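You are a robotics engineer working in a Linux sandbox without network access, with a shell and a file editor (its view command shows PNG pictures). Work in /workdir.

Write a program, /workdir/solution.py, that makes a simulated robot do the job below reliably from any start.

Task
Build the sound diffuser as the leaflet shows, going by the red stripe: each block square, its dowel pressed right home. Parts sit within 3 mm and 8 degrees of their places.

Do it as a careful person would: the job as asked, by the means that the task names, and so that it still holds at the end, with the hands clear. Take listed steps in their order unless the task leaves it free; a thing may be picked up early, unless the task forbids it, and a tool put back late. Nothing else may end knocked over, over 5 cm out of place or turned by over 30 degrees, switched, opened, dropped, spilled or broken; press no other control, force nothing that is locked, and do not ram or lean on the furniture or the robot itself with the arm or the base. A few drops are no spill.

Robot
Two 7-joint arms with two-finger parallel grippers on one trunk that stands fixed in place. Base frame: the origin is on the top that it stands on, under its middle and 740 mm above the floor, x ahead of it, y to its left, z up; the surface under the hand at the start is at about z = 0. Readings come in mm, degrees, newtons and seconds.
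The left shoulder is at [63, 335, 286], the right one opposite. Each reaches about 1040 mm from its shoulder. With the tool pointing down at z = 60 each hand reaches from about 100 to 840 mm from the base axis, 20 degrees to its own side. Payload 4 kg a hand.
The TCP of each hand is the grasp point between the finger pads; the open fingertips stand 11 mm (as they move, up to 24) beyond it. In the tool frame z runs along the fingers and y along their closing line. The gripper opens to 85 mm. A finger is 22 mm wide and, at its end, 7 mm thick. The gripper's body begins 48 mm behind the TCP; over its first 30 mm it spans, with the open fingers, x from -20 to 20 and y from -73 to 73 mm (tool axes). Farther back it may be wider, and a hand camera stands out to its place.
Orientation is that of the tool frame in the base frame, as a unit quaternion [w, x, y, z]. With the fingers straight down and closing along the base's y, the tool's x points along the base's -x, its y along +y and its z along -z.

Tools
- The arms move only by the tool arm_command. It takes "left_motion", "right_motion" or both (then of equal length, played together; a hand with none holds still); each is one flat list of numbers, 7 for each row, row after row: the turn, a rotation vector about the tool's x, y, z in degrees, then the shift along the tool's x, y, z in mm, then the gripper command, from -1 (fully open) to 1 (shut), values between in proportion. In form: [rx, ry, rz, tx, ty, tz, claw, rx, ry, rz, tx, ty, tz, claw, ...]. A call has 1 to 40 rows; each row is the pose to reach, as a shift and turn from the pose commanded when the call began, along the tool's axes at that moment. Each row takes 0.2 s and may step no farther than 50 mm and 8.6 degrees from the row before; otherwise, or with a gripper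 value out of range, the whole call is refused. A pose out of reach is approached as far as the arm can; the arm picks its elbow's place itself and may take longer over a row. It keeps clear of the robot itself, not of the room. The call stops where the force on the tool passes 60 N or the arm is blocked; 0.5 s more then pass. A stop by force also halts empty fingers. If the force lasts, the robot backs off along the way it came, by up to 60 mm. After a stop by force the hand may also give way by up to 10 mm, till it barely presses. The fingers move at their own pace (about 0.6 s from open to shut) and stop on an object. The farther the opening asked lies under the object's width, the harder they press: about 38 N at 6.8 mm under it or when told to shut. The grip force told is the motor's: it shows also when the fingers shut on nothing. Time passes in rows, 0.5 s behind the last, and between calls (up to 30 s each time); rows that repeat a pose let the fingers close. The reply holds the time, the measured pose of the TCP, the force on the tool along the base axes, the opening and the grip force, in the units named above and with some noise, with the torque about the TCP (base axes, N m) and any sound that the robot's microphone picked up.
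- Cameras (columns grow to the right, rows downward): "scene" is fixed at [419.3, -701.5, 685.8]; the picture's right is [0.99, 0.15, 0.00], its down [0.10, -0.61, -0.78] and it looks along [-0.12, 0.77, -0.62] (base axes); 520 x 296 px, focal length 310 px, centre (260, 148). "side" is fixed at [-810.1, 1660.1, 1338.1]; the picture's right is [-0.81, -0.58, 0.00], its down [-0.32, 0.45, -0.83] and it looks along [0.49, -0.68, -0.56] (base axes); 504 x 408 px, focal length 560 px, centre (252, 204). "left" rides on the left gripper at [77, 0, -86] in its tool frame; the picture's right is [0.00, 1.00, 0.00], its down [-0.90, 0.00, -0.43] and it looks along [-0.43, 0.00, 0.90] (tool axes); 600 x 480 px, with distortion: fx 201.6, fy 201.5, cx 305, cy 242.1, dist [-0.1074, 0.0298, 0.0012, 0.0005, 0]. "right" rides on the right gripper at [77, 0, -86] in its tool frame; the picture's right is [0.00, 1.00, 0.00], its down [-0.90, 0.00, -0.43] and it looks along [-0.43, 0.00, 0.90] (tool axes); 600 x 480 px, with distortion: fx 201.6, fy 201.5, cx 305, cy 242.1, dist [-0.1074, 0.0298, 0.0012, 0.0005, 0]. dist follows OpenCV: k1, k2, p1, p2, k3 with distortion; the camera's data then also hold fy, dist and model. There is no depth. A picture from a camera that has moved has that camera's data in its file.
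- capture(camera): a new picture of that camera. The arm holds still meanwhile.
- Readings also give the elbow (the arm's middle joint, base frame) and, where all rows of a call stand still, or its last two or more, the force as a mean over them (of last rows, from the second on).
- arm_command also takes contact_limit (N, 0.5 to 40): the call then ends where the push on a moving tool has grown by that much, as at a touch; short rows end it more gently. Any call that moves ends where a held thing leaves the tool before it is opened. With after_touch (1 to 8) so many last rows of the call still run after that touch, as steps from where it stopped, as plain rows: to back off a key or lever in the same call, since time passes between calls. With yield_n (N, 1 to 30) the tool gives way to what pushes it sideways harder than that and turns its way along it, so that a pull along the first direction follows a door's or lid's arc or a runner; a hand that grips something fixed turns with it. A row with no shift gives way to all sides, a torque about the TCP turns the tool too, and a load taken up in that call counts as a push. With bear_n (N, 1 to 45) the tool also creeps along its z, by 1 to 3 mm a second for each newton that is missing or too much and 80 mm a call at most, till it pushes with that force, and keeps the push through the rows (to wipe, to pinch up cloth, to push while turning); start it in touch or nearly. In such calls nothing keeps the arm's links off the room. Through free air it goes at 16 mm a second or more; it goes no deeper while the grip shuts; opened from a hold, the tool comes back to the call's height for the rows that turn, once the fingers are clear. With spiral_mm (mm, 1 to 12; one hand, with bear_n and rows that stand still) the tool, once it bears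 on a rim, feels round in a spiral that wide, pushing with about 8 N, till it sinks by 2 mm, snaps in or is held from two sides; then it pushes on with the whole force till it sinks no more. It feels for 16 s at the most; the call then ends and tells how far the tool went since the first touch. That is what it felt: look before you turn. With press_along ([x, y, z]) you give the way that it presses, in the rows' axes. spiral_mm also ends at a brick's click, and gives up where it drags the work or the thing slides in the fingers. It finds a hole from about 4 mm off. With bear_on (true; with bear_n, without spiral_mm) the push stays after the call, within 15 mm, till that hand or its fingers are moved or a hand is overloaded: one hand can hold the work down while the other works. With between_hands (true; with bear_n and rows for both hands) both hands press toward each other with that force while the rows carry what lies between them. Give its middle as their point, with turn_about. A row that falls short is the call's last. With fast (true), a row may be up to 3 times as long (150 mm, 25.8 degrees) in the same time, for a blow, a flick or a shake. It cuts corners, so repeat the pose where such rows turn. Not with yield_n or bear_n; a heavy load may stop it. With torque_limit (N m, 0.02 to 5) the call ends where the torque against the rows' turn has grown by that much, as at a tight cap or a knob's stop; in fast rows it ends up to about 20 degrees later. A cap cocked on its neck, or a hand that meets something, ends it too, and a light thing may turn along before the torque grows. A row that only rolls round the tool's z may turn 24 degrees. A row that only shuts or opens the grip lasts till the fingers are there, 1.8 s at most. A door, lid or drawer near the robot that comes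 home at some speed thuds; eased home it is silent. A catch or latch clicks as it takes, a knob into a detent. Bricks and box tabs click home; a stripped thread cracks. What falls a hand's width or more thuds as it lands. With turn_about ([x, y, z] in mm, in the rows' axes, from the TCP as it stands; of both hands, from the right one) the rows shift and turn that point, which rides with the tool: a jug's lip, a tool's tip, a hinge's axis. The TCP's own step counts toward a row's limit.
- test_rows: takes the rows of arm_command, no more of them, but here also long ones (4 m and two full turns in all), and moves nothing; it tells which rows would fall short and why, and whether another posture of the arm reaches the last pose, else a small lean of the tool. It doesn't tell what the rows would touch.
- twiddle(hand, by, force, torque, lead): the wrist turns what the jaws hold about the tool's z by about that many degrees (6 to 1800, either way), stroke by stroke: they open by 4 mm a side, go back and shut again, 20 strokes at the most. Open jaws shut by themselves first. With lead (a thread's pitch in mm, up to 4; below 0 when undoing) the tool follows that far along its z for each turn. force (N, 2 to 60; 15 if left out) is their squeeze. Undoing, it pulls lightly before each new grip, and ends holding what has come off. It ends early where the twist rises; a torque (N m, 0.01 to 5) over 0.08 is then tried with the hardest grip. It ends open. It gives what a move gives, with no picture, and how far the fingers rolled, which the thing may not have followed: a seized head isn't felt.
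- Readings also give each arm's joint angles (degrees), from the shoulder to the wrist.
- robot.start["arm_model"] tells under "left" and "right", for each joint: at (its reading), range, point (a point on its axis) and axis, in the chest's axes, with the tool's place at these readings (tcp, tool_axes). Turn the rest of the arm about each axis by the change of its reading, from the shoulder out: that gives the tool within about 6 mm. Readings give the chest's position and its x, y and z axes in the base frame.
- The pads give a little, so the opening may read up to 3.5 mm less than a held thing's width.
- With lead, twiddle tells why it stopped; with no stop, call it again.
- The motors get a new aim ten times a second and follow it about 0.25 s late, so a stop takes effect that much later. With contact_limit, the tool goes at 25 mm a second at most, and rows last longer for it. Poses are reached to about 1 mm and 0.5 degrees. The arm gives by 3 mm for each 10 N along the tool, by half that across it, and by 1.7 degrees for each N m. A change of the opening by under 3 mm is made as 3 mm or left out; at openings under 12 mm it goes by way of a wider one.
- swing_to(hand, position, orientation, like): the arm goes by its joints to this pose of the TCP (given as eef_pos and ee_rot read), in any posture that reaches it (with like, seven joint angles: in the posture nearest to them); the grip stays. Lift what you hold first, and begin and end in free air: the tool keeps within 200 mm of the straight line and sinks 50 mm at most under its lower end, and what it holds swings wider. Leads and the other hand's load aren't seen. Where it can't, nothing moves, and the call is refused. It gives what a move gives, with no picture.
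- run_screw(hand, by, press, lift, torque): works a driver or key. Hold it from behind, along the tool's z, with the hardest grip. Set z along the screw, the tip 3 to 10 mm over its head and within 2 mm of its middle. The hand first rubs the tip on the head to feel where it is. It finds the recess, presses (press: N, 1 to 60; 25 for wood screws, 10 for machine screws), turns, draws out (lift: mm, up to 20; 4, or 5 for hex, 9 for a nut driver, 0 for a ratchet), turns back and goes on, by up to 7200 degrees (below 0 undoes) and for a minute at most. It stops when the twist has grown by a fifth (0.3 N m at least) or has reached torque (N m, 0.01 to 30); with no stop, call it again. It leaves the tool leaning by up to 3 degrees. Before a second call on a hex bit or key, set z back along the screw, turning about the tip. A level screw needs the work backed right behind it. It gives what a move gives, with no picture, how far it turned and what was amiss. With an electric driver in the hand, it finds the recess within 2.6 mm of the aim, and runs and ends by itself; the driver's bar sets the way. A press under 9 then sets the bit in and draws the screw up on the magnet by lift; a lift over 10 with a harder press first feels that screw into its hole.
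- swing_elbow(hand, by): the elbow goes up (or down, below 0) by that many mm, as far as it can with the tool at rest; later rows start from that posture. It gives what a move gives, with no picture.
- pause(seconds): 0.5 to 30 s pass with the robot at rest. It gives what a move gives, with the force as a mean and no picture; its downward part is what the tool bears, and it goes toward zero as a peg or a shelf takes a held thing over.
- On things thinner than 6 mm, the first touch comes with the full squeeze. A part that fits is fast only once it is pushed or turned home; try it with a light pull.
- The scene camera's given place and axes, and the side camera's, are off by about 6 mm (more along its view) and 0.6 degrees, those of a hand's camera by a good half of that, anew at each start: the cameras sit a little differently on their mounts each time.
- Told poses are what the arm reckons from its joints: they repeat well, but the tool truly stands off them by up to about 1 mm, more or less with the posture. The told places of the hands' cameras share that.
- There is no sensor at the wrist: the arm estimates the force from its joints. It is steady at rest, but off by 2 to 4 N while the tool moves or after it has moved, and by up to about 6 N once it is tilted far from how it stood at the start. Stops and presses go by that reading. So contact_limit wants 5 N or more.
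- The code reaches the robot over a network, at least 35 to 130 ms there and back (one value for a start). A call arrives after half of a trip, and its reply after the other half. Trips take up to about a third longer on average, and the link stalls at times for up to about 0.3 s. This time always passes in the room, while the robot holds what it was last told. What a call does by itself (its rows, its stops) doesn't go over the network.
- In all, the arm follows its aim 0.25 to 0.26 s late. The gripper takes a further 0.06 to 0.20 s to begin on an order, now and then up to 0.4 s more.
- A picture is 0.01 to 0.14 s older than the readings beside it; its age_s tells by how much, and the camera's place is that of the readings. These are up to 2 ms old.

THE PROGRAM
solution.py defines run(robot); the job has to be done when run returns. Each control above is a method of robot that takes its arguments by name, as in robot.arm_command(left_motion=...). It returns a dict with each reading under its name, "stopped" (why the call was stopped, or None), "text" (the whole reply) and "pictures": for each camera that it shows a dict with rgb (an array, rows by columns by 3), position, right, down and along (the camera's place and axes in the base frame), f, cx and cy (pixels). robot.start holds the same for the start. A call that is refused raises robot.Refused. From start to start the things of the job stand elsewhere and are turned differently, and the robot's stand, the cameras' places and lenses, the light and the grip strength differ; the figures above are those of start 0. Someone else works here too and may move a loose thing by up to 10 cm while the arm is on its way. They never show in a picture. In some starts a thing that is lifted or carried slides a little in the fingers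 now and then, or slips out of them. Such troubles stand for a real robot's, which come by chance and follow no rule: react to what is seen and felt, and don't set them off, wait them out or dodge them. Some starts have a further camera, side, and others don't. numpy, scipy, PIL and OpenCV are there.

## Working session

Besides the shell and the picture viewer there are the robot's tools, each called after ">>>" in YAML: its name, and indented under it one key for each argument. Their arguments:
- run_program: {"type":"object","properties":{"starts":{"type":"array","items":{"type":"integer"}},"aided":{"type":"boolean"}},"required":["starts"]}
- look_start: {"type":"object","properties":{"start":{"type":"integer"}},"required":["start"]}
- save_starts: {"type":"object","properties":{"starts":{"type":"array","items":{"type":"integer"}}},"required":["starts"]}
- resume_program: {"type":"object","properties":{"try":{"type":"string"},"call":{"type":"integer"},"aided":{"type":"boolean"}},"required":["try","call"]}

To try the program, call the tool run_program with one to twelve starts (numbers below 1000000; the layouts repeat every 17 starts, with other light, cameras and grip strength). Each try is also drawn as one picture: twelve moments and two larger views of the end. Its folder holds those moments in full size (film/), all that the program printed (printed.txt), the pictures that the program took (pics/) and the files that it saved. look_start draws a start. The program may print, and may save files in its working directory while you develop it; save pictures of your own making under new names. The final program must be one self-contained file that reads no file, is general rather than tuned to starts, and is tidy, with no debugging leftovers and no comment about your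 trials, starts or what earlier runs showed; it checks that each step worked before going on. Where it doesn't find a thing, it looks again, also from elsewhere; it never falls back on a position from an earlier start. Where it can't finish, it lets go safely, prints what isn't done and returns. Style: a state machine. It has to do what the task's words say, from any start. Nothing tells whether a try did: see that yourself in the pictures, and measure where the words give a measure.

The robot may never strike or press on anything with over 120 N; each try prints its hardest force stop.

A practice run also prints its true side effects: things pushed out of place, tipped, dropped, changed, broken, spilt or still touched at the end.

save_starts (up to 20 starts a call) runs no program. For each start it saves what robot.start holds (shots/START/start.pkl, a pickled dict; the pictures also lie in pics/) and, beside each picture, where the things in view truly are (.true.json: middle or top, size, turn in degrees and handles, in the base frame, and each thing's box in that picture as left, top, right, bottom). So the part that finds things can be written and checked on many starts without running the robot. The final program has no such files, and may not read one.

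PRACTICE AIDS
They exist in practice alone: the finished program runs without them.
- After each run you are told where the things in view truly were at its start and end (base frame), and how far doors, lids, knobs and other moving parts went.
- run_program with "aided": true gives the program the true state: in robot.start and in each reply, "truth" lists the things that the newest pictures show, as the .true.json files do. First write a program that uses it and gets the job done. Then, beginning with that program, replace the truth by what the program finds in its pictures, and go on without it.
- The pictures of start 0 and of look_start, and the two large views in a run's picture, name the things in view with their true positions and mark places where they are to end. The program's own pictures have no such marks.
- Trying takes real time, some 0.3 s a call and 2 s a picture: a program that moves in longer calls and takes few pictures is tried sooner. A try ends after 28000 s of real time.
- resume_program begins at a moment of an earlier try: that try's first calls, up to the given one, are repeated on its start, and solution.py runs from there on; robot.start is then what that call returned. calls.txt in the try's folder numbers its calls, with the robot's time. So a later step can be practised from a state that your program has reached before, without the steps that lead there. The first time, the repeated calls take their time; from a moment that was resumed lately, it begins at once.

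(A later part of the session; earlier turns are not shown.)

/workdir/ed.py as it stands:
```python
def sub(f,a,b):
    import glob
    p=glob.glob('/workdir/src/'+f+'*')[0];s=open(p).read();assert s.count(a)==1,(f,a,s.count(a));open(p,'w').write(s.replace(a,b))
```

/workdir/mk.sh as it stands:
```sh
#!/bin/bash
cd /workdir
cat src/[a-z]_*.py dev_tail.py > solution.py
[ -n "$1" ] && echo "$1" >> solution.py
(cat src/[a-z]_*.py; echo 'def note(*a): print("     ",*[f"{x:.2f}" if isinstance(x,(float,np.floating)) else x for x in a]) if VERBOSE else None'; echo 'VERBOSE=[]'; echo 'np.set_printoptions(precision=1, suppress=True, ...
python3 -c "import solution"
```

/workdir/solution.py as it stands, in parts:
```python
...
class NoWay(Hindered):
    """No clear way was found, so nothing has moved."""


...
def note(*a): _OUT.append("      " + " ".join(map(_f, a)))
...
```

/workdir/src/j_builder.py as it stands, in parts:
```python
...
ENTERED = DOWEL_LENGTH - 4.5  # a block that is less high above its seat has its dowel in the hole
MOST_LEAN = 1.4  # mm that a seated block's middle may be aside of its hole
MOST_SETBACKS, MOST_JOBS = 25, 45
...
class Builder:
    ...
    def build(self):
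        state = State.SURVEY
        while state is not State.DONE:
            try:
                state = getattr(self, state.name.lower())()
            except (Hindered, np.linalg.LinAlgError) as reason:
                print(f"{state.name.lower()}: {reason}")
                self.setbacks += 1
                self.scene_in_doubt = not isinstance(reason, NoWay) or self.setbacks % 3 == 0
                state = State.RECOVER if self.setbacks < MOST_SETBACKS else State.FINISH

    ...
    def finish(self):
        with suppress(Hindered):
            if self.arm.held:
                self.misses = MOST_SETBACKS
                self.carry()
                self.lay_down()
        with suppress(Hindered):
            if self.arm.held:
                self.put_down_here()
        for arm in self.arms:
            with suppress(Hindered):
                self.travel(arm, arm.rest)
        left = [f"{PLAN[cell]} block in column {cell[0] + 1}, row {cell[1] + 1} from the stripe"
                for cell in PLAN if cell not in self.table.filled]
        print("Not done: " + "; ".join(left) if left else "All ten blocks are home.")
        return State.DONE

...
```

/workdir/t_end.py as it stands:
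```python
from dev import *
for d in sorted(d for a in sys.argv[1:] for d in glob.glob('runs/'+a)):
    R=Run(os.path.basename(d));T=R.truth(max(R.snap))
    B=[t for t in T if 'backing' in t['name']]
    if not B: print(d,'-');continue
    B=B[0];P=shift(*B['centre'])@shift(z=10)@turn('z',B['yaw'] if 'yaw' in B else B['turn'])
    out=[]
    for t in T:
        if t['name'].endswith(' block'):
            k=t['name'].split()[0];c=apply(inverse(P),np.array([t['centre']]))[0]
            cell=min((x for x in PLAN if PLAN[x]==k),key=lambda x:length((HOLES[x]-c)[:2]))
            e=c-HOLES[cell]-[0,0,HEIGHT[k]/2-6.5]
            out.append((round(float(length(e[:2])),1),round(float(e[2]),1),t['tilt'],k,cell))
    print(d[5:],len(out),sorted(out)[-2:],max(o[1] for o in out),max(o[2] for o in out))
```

>>> run_program:
  starts: [27,37,38,39,40,42]
  aided: true

```text
start 27: the program ran to its end; ended at 697 s after 345 calls; force stops 0; side effects: none; picture: runs/017_start27/film.png
truly, at the start (base frame, mm): diffuser backing middle [225.0, -117.0, 10.0], turned -90.0 degrees; long block middle [282.0, 110.0, 59.0], turned -95.0 degrees; tall block middle [371.0, 153.0, 74.0], turned -95.0 degrees; short block middle [70.0, 149.0, 22.0], turned 145.0 degrees; medium block middle [193.0, 0.0, 36.0], turned 5.0 degrees; short block middle [104.0, -491.0, 22.0], turned -172.0 degrees; medium block middle [290.0, -380.0, 44.0], turned -90.0 degrees; long block middle [362.0, 53.0, 59.0], turned -95.0 degrees; short block middle [184.0, -256.0, 19.0], turned -8.0 degrees; tall block middle [470.0, -532.0, 20.0], turned 22.0 degrees; long block middle [375.0, -330.0, 59.0], turned -90.0 degrees; diffuser leaflet middle [559.0, -91.0, 133.0], turned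 -84.0 degrees; block stand middle [290.0, -380.0, 10.0], turned -90.0 degrees; block rack middle [282.0, 110.0, 10.0], turned -95.0 degrees
truly, at the end (base frame, mm): diffuser backing middle [224.0, -118.0, 10.0], turned -90.0 degrees; long block middle [182.0, -139.0, 59.0], turned -90.0 degrees; tall block middle [266.0, -138.0, 74.0], turned -90.0 degrees; short block middle [224.0, -97.0, 29.0], turned 90.0 degrees; medium block middle [224.0, -55.0, 44.0], turned -89.0 degrees; short block middle [182.0, -55.0, 29.0], turned 0.0 degrees; medium block middle [224.0, -139.0, 44.0], turned -89.0 degrees; long block middle [266.0, -97.0, 59.0], turned -89.0 degrees; short block middle [267.0, -181.0, 29.0], turned -89.0 degrees; tall block middle [182.0, -97.0, 74.0], turned 1.0 degrees; long block middle [224.0, -180.0, 59.0], turned -89.0 degrees; pink synthesizer lead middle [296.0, 481.0, 10.0]; yellow synthesizer lead middle [296.0, 423.0, 10.0]; small lead board middle [320.0, 423.0, 4.0], turned -90.0 degrees; block stand middle [290.0, -380.0, 10.0], turned -90.0 degrees; pink mini jack plug middle [419.0, 466.0, 13.0], turned -90.0 degrees
[345] All ten blocks are home.
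sim time 696.6 calls 345

start 37: the program ran to its end; ended at 788 s after 390 calls; force stops 0; side effects: none; picture: runs/017_start37/film.png
truly, at the start (base frame, mm): diffuser backing middle [314.0, -132.0, 10.0], turned -111.0 degrees; long block middle [290.0, 120.0, 59.0], turned -90.0 degrees; tall block middle [492.0, 246.0, 20.0], turned 119.0 degrees; short block middle [139.0, 190.0, 20.0], turned -112.0 degrees; medium block middle [205.0, 70.0, 44.0], turned -90.0 degrees; short block middle [90.0, -453.0, 22.0], turned -17.0 degrees; medium block middle [299.0, -384.0, 44.0], turned -83.0 degrees; long block middle [375.0, 70.0, 59.0], turned -90.0 degrees; short block middle [209.0, -344.0, 29.0], turned -83.0 degrees; tall block middle [389.0, -424.0, 74.0], turned -83.0 degrees; long block middle [378.0, -324.0, 59.0], turned -83.0 degrees; diffuser leaflet middle [557.0, -134.0, 133.0], turned -89.0 degrees; block stand middle [299.0, -384.0, 10.0], turned -83.0 degrees; block rack middle [290.0, 120.0, 10.0], turned -90.0 degrees
truly, at the end (base frame, mm): diffuser backing middle [313.0, -132.0, 10.0], turned -111.0 degrees; long block middle [360.0, -127.0, 59.0], turned -111.0 degrees; tall block middle [345.0, -166.0, 74.0], turned 69.0 degrees; short block middle [321.0, -112.0, 29.0], turned 69.0 degrees; medium block middle [306.0, -151.0, 44.0], turned -111.0 degrees; short block middle [297.0, -58.0, 29.0], turned 70.0 degrees; medium block middle [336.0, -73.0, 44.0], turned -20.0 degrees; long block middle [266.0, -136.0, 59.0], turned -111.0 degrees; short block middle [330.0, -206.0, 29.0], turned -111.0 degrees; tall block middle [282.0, -97.0, 74.0], turned -21.0 degrees; long block middle [291.0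, -190.0, 59.0], turned -110.0 degrees; pink synthesizer lead middle [296.0, 481.0, 10.0]; yellow synthesizer lead middle [297.0, 423.0, 10.0]; small lead board middle [320.0, 423.0, 4.0], turned -90.0 degrees; pink mini jack plug middle [419.0, 496.0, 13.0], turned -90.0 degrees; block stand middle [299.0, -384.0, 10.0], turned -83.0 degrees
[176] grip: the medium block has slipped out of the fingers
[390] All ten blocks are home.
sim time 788.2 calls 390

start 38: the program ran to its end; ended at 650 s after 323 calls; force stops 0; side effects: none; picture: runs/017_start38/film.png
truly, at the start (base frame, mm): diffuser backing middle [302.0, -81.0, 10.0], turned -57.0 degrees; long block middle [290.0, 170.0, 59.0], turned -90.0 degrees; tall block middle [291.0, 335.0, 25.0], turned 92.0 degrees; short block middle [94.0, 221.0, 22.0], turned -164.0 degrees; medium block middle [205.0, 120.0, 44.0], turned -90.0 degrees; short block middle [158.0, -385.0, 21.0], turned 42.0 degrees; medium block middle [289.0, -331.0, 44.0], turned -86.0 degrees; long block middle [477.0, 198.0, 20.0], turned -45.0 degrees; short block middle [201.0, -287.0, 29.0], turned -86.0 degrees; tall block middle [492.0, -387.0, 20.0], turned 92.0 degrees; long block middle [370.0, -275.0, 59.0], turned -86.0 degrees; diffuser leaflet middle [574.0, -66.0, 133.0], turned -90.0 degrees; block stand middle [289.0, -331.0, 10.0], turned -86.0 degrees; block rack middle [290.0, 170.0, 10.0], turned -90.0 degrees
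truly, at the end (base frame, mm): diffuser backing middle [302.0, -82.0, 10.0], turned -57.0 degrees; long block middle [337.0, -134.0, 59.0], turned -147.0 degrees; tall block middle [256.0, -87.0, 74.0], turned -147.0 degrees; short block middle [291.0, -64.0, 29.0], turned -57.0 degrees; medium block middle [314.0, -99.0, 44.0], turned -147.0 degrees; short block middle [372.0, -111.0, 29.0], turned 33.0 degrees; medium block middle [268.0, -29.0, 44.0], turned -57.0 degrees; long block middle [326.0, -41.0, 59.0], turned -147.0 degrees; short block middle [233.0, -52.0, 29.0], turned -57.0 degrees; tall block middle [349.0, -76.0, 74.0], turned -147.0 degrees; long block middle [279.0, -122.0, 59.0], turned -57.0 degrees; pink synthesizer lead middle [296.0, 531.0, 10.0]; yellow synthesizer lead middle [297.0, 473.0, 10.0]; small lead board middle [320.0, 473.0, 4.0], turned -90.0 degrees; red synthesizer lead middle [296.0, 415.0, 10.0]; pink mini jack plug middle [419.0, 516.0, 13.0], turned -90.0 degrees
[323] All ten blocks are home.
sim time 649.6 calls 323

start 39: the program ran to its end; ended at 584 s after 296 calls; force stops 0; side effects: none; picture: runs/017_start39/film.png
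truly, at the start (base frame, mm): diffuser backing middle [294.0, 181.0, 10.0], turned 80.0 degrees; long block middle [290.0, 420.0, 59.0], turned -90.0 degrees; tall block middle [375.0, 470.0, 74.0], turned -90.0 degrees; short block middle [85.0, 475.0, 22.0], turned 170.0 degrees; medium block middle [205.0, 370.0, 44.0], turned -90.0 degrees; short block middle [93.0, -112.0, 22.0], turned 13.0 degrees; medium block middle [310.0, -83.0, 44.0], turned -92.0 degrees; long block middle [375.0, 370.0, 59.0], turned -90.0 degrees; short block middle [227.0, -30.0, 29.0], turned -92.0 degrees; tall block middle [393.0, -136.0, 74.0], turned -92.0 degrees; long block middle [411.0, 75.0, 20.0], turned -23.0 degrees; diffuser leaflet middle [560.0, 147.0, 133.0], turned -92.0 degrees; block stand middle [310.0, -83.0, 10.0], turned -92.0 degrees; block rack middle [290.0, 420.0, 10.0], turned -90.0 degrees; red mini jack plug middle [419.0, 650.0, 13.0], turned -90.0 degrees; red synthesizer lead middle [296.0, 665.0, 10.0]
truly, at the end (base frame, mm): diffuser backing middle [294.0, 181.0, 10.0], turned 80.0 degrees; long block middle [305.0, 243.0, 59.0], turned -100.0 degrees; tall block middle [257.0, 210.0, 74.0], turned 170.0 degrees; short block middle [264.0, 250.0, 29.0], turned 80.0 degrees; medium block middle [298.0, 202.0, 44.0], turned -100.0 degrees; short block middle [325.0, 112.0, 29.0], turned 80.0 degrees; medium block middle [284.0, 119.0, 44.0], turned -100.0 degrees; long block middle [339.0, 195.0, 59.0], turned -100.0 degrees; short block middle [291.0, 161.0, 29.0], turned -100.0 degrees; tall block middle [332.0, 154.0, 74.0], turned -100.0 degrees; long block middle [249.0, 168.0, 59.0], turned 79.0 degrees; block rack middle [290.0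, 420.0, 10.0], turned -90.0 degrees; red synthesizer lead middle [296.0, 665.0, 10.0]; red mini jack plug middle [419.0, 650.0, 13.0], turned -90.0 degrees; yellow synthesizer lead middle [297.0, 723.0, 10.0]; red mini jack plug middle [419.0, 680.0, 13.0], turned -90.0 degrees
[296] All ten blocks are home.
sim time 584.3 calls 296

start 40: the program ran to its end; ended at 596 s after 296 calls; force stops 0; side effects: none; picture: runs/017_start40/film.png
truly, at the start (base frame, mm): diffuser backing middle [254.0, -73.0, 10.0], turned -53.0 degrees; long block middle [290.0, 170.0, 59.0], turned -90.0 degrees; tall block middle [375.0, 220.0, 74.0], turned -90.0 degrees; short block middle [79.0, 163.0, 22.0], turned -22.0 degrees; medium block middle [205.0, 120.0, 44.0], turned -90.0 degrees; short block middle [106.0, -427.0, 22.0], turned 19.0 degrees; medium block middle [290.0, -330.0, 44.0], turned -90.0 degrees; long block middle [375.0, 120.0, 59.0], turned -90.0 degrees; short block middle [205.0, -280.0, 29.0], turned -90.0 degrees; tall block middle [375.0, -380.0, 74.0], turned -90.0 degrees; long block middle [375.0, -280.0, 59.0], turned -90.0 degrees; diffuser leaflet middle [547.0, 20.0, 133.0], turned -89.0 degrees; block stand middle [290.0, -330.0, 10.0], turned -90.0 degrees; block rack middle [290.0, 170.0, 10.0], turned -90.0 degrees
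truly, at the end (base frame, mm): diffuser backing middle [253.0, -74.0, 10.0], turned -53.0 degrees; long block middle [232.0, -117.0, 59.0], turned -143.0 degrees; tall block middle [207.0, -83.0, 74.0], turned -144.0 degrees; short block middle [181.0, -49.0, 29.0], turned -53.0 degrees; medium block middle [266.0, -91.0, 44.0], turned -143.0 degrees; short block middle [240.0, -58.0, 29.0], turned 37.0 degrees; medium block middle [215.0, -24.0, 44.0], turned -53.0 degrees; long block middle [274.0, -32.0, 59.0], turned -143.0 degrees; short block middle [324.0, -100.0, 29.0], turned -53.0 degrees; tall block middle [299.0, -66.0, 74.0], turned -54.0 degrees; long block middle [291.0, -125.0, 59.0], turned -53.0 degrees; pink synthesizer lead middle [296.0, 531.0, 10.0]; yellow synthesizer lead middle [297.0, 473.0, 10.0]; small lead board middle [320.0, 473.0, 4.0], turned -90.0 degrees; red synthesizer lead middle [296.0, 415.0, 10.0]; pink mini jack plug middle [419.0, 516.0, 13.0], turned -90.0 degrees
[296] All ten blocks are home.
sim time 596.0 calls 296

start 42: the program ran to its end; ended at 590 s after 312 calls; force stops 0; side effects: none; picture: runs/017_start42/film.png
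truly, at the start (base frame, mm): diffuser backing middle [289.0, -144.0, 10.0], turned 4.0 degrees; long block middle [286.0, 128.0, 59.0], turned -90.0 degrees; tall block middle [371.0, 178.0, 74.0], turned -90.0 degrees; short block middle [66.0, 184.0, 22.0], turned 87.0 degrees; medium block middle [201.0, 78.0, 44.0], turned -90.0 degrees; short block middle [116.0, -421.0, 22.0], turned 45.0 degrees; medium block middle [290.0, -380.0, 44.0], turned -90.0 degrees; long block middle [371.0, 78.0, 59.0], turned -90.0 degrees; short block middle [246.0, -273.0, 22.0], turned -89.0 degrees; tall block middle [375.0, -430.0, 74.0], turned -90.0 degrees; long block middle [438.0, -238.0, 20.0], turned 74.0 degrees; block rack middle [286.0, 128.0, 10.0], turned -90.0 degrees; diffuser leaflet middle [577.0, -143.0, 133.0], turned -90.0 degrees; block stand middle [290.0, -380.0, 10.0], turned -90.0 degrees; red mini jack plug middle [419.0, 350.0, 13.0], turned -90.0 degrees; red synthesizer lead middle [296.0, 365.0, 10.0]
truly, at the end (base frame, mm): diffuser backing middle [289.0, -144.0, 10.0], turned 3.0 degrees; long block middle [265.0, -103.0, 59.0], turned -86.0 degrees; tall block middle [308.0, -101.0, 74.0], turned -86.0 degrees; short block middle [349.0, -98.0, 29.0], turned 3.0 degrees; medium block middle [226.0, -148.0, 44.0], turned -87.0 degrees; short block middle [228.0, -190.0, 29.0], turned 94.0 degrees; medium block middle [310.0, -143.0, 44.0], turned -86.0 degrees; long block middle [352.0, -140.0, 59.0], turned -86.0 degrees; short block middle [268.0, -145.0, 29.0], turned -87.0 degrees; tall block middle [271.0, -187.0, 74.0], turned -86.0 degrees; long block middle [312.0, -185.0, 59.0], turned -87.0 degrees; pink synthesizer lead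 middle [296.0, 481.0, 10.0]; yellow synthesizer lead middle [296.0, 423.0, 10.0]; small lead board middle [320.0, 423.0, 4.0], turned -90.0 degrees; block stand middle [290.0, -380.0, 10.0], turned -90.0 degrees; red synthesizer lead middle [296.0, 365.0, 10.0]
[312] All ten blocks are home.
sim time 590.1 calls 312
```

```bash
cd /workdir; for d in runs/017_*; do grep -E "seated|== straighten|^JOB" $d/trace.txt | grep -B2 -A1 straighten | grep -v -e '^--' | sed -E 's/^JOB (\w+) .*(phi [0-9]+).*/\n\1 \2/; s/== straighten.*/->/; s/ +seated//' | tr '\n' ' ' | sed -E 's/ (short|medium|long|tall)/\n\1/g; s/ +/ /g'; done; echo; python3 t_end.py '017_*'; grep -A8 -m1 "== straighten" runs/017_start37/trace.txt | cut -c1-150
```

```text
long phi 15 0.94 [ 2.5 0. -0.5 -0. 2.8 0.8] -> 0.90 [-0.3 -0.1 -0.1 0.1 -0.4 0.5] 
tall phi 0 0.94 [ 1.4 0.2 0. -0.2 1.1 0.4] -> 0.94 [-0.3 0. 0.1 -0. -0.3 0.3] 
tall phi 60 0.89 [ 1.6 -1.5 0.7 0.6 1.3 0.3] -> 0.83 [ 0.2 -0.2 0.3 -0.5 0.1 0.4] 
long phi 0 0.90 [-0.9 0.2 -0.1 -0.2 -1.2 0.8] -> 0.90 [ 0.3 -0.3 -0.1 0.2 0.2 0.7] 
tall phi 45 0.85 [ 0.1 0.8 0.1 -0.7 0.1 0.2] -> 0.90 [ 0. 0.2 0.1 -0.2 0.1 0. ] 
long phi 0 0.92 [-0.4 0.8 0.2 -1. -0.1 -0.5] -> 0.92 [-0.3 -0.1 0. 0.1 -0.1 -0.4] 
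long phi 45 0.96 [ 0.1 1.3 0.6 -1.1 0.1 -0.1] -> 0.96 [-0.2 0. 0.7 0.1 -0.1 0.4] 
tall phi 45 0.86 [ 0.2 1.2 -0.2 -1.2 0. -1. ] -> 0.89 [-0.2 -0.3 -0. 0.2 -0.4 -1.1] 
tall phi 0 0.92 [ 0.3 0.8 -0.4 -0.5 0.2 -0.3] -> 0.88 [ 0.5 0. -0.4 0.2 0.3 -0.3] 
017_start27 10 [(1.0, 0.5, 0, 'tall', (2, 2)), (1.0, 0.5, 1, 'long', (3, 1))] 0.5 1
017_start37 10 [(0.8, 0.5, 0, 'tall', (1, 0)), (1.0, 0.5, 0, 'long', (3, 1))] 0.5 0
017_start38 10 [(1.1, 0.5, 0, 'long', (3, 1)), (1.1, 0.5, 0, 'short', (3, 2))] 0.5 0
017_start39 10 [(1.0, 0.5, 1, 'tall', (1, 0)), (1.3, 0.5, 1, 'tall', (2, 2))] 0.5 1
017_start40 10 [(1.0, 0.5, 0, 'long', (2, 0)), (1.1, 0.5, 0, 'short', (3, 2))] 0.5 0
017_start42 10 [(0.8, 0.5, 0, 'tall', (1, 0)), (1.0, 0.5, 0, 'short', (3, 2))] 0.5 0
== straighten t=527 #252
   #253 arm_c r {'contact_limit': 8.0} [360.4, -126.4, 109.5] F[-0.3, 0.2, 1.9] o52.0    err[-0.1 -0.3  0.1] 0.44
   #254 arm_c r  [360.2, -126.2, 109.8] F[-0.7, -0.5, 2.4] o40.0   
   #255 arm_c r  [359.9, -126.8, 109.8] F[0.9, 2.1, 2.2] o40.0    err[0.7 1.1 0. ] 0.26
   #256 arm_c r  [359.5, -127.7, 110.0] F[1.2, 3.5, 1.8] o40.0    err[0.3 0.2 0.2] 0.41
   #257 arm_c r  [359.1, -127.9, 110.0] F[1.9, 3.2, 3.0] o40.0    err[-0.1 -0.   0. ] 0.11
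   #258 arm_c r  [358.8, -128.7, 109.7] F[-0.3, -0.5, 0.8] o52.0   
   #259 arm_c r {'contact_limit': 15} [358.2, -129.2, 157.6] F[0.1, 0.2, -1.1] o52.0    err[-0.6 -0.5 -0.1] 0.00
== check t=538 #259
```

```bash
cd /workdir && cat > e1.py <<'E'
from ed import sub
sub('j_','MOST_LEAN = 1.4','MOST_LEAN = 1.2')
sub('a_','''    """No clear way was found, so nothing has moved."""
''','''    """No clear way was found for an arm."""


SETBACKS = (Hindered, ValueError)  # the latter comes from a fit or a plan with nothing to go on
''')
sub('j_','except (Hindered, np.linalg.LinAlgError) as reason','except SETBACKS as reason')
s=open('src/j_builder.py').read().replace('with suppress(Hindered):','with suppress(*SETBACKS):');open('src/j_builder.py','w').write(s)
E
python3 e1.py; cat > mkfinal.sh <<'E'
#!/bin/bash
cd /workdir
./mk.sh
cat src/[a-z]_*.py | grep -v 'note(' > solution.py
python3 -c "import solution"
E
chmod +x mkfinal.sh; ./mkfinal.sh; awk 'length>100' solution.py | wc -l; awk 'length>100 {print FILENAME":"FNR": "$0}' src/*.py | grep -v 'note('; python3 -m pyflakes solution.py 2>&1 | head; python3 -m pycodestyle --version
```

```text
47
src/c_arm.py:59:         self.column = Boxes(shift(*self.shoulder[:2], height / 2) @ turn("z", np.arange(0, 180, 45)),
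src/c_arm.py:77:             moves = np.concatenate([np.cross(axes, place_of(tool)[:, None] - points) / 1e3, axes], 2)
src/c_arm.py:109:         """Degrees left to the nearest joint limit, beyond a margin; not a number if out of reach."""
src/d_view.py:23:              (BROWN, (warm > 0.12) & (warm > yellow + np.minimum((red - 4.5) / 4, 0.03)) & (red < 5.3)),
src/d_view.py:288:         """The best place for a pattern of (points at one height, colours, weight), and its score."""
src/d_view.py:296:                 for i, j, _ in np.rint(apply(turn("z", yaw), points) / CELL + 0.5).astype(int) + border:
src/d_view.py:299:                 best = score.max(), shift(*MAP_POINTS.reshape(-1, 3)[score.argmax()]) @ turn("z", yaw)
src/e_things.py:6: SHEET_PATTERN = {45: ((-206, -106, 48, 57, 196, 204), (-170, -140, -65, -35, -5, 70, 110, 150, 181)),
src/e_things.py:7:                  75: ((-200, -120, -100, 52, 57, 196, 204), (-165, -140, -60, -25, 10, 70, 110, 181)),
src/e_things.py:31:     """How often the sheet's blank places look lighter than its printed ones, if they are in sight."""
src/e_things.py:34:         points = np.concatenate([part[0] for part in placed(leaflet_pattern(), pose) if part[1] == colours])
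src/e_things.py:95:     """Rates poses of a block by how much of its colour, and how little else, they cover in a view."""
src/e_things.py:128:         sums = sample(self.running_sum, (start - np.float32([0.5, 0]))[:, None] + steps * run[:, None])
src/e_things.py:189:     fit, dowel = fit_edges(Edges.of_box(block.half, 7).at(body), home @ inverse(body), [view], screens,
src/e_things.py:201:         [((x, -5, tip), (x, 5, tip), (np.sign(x), 0, 0), -UP) for x in (DOWEL_RADIUS, -DOWEL_RADIUS)], 2)
src/e_things.py:221:     """Above zero where the views show a dowel as the pose has it, below zero where they show none."""
src/e_things.py:263:         seen = np.where([known.hide(view.eye, voxels[near]) for view in views], HIDDEN, labels[:, near])
src/e_things.py:296:     afloat = block.body.corners()[..., 2].min() > BOARD_TOP + WIDTH + 6 and screens.gap_to(block.body) > 6
src/f_table.py:43:             offsets = np.array([cell] + [other for other in self.filled if PLAN[other] == kind]) - cell
src/f_table.py:70:         self.backing, self.leaflet = refine_backing(views, backing, self.filled, Boxes())[1], leaflet
src/f_table.py:100:                    view.agreement(block.pattern, self.screens(block) + load)) for block in self.loose]
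src/f_table.py:102:                    ("the leaflet", self.leaflet, 0.58, leaflet_agreement(view, self.leaflet, screens))]
src/f_table.py:157:         covered = things.distances((MAP_POINTS + 10 * UP).reshape(-1, 3)).min(0).reshape(MAP_SHAPE) < 12
src/f_table.py:165:         room = CELL * sum(ndimage.distance_transform_edt(free & level) for level in (boards, ~boards))
src/g_space.py:17:     """One arm among all that it has to keep clear of. A shape is the boxes that ride with the tool."""
src/g_space.py:69:         """All postures from which the ways can be followed: the way's index, the joints, the cost."""
src/h_motion.py:71:         return length(off[:3]) < near and length(off[3:]) < near / 2 and alike(self.joints, joints, 25)
src/h_motion.py:154:         return View(picture, self.mount, fingers(self.opening) + PALM, screens + self.kinematics.column)
src/i_plan.py:44:     grips = body_grips([seating_hold(kind, lean, depth) for lean in leans for depth in depths], offsets)
src/i_plan.py:59:              @ turn("y", side * lean) @ DOWN @ shift(-side * FINGER_HALF_WIDTH, 0, -fingertip(width))
src/i_plan.py:126:         boxes = self.table.boxes(without) + other.boxes(other.rest if other_at_rest else other.joints)
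src/i_plan.py:177:         costs = costs + (travel + swing_time(other.joints, other.rest)) / 8 + np.minimum(travel, 1.0)
src/i_plan.py:190:                 best = cheapest([best, Job(arm, block, grips, goals, totals[i, j], grips.poses[grip[i]],
src/i_plan.py:215:         table = replace(self.table, loose=[other for other in self.table.loose if other is not block])
src/i_plan.py:259:                                 np.r_[costs, other_costs], (len(poses) + len(others)) * [None], 50.0)
src/i_plan.py:276:         blocks, cells, grips = self.table.loose_of(kind), self.table.open_cells(kind), seating_grips(kind)
src/i_plan.py:281:         return cheapest(min(shares, key=lambda share: (-len(share), sum(job.cost for job in share))))
src/i_plan.py:284:         """A job that moves a block elsewhere, for when none of the kind can be seated as it lies."""
src/i_plan.py:288:         shifts += [(other, place_of(block.pose)) for block in blocks for other in self.lying_on(block)]
src/i_plan.py:308:         return min(zip(costs, way, joints), key=lambda found: found[0], default=(np.inf, None, None))
src/i_plan.py:311:         """The pose in free air to which the tool can draw straight up or, if empty, straight back."""
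src/i_plan.py:313:         ways = np.array([shift(z=steps) @ arm.pose, arm.pose @ shift(z=-steps)][:1 if arm.held else 2])
src/j_builder.py:147:                            for cells in ([self.job.placing.cell], self.table.open_cells(block.kind))]
src/j_builder.py:150:         self.placing = next(filter(None, (planner.placing(arm, goals()) for goals in choices)), None)
src/j_builder.py:370:         """The view from the handiest of the poses, in a list that is empty if none can be reached."""
src/j_builder.py:384:         lookouts = LOOKOUTS[attempt % 2] + (attempt > 1) * self.rng.normal(0, (40, 40, 0, 20), (4, 4))
src/j_builder.py:385:         return [view for place in lookouts for view in self.look_from(arm, arm.own_side(*place)[None])]
python3.13: No module named pyflakes
python3.13: No module named pycodestyle
```

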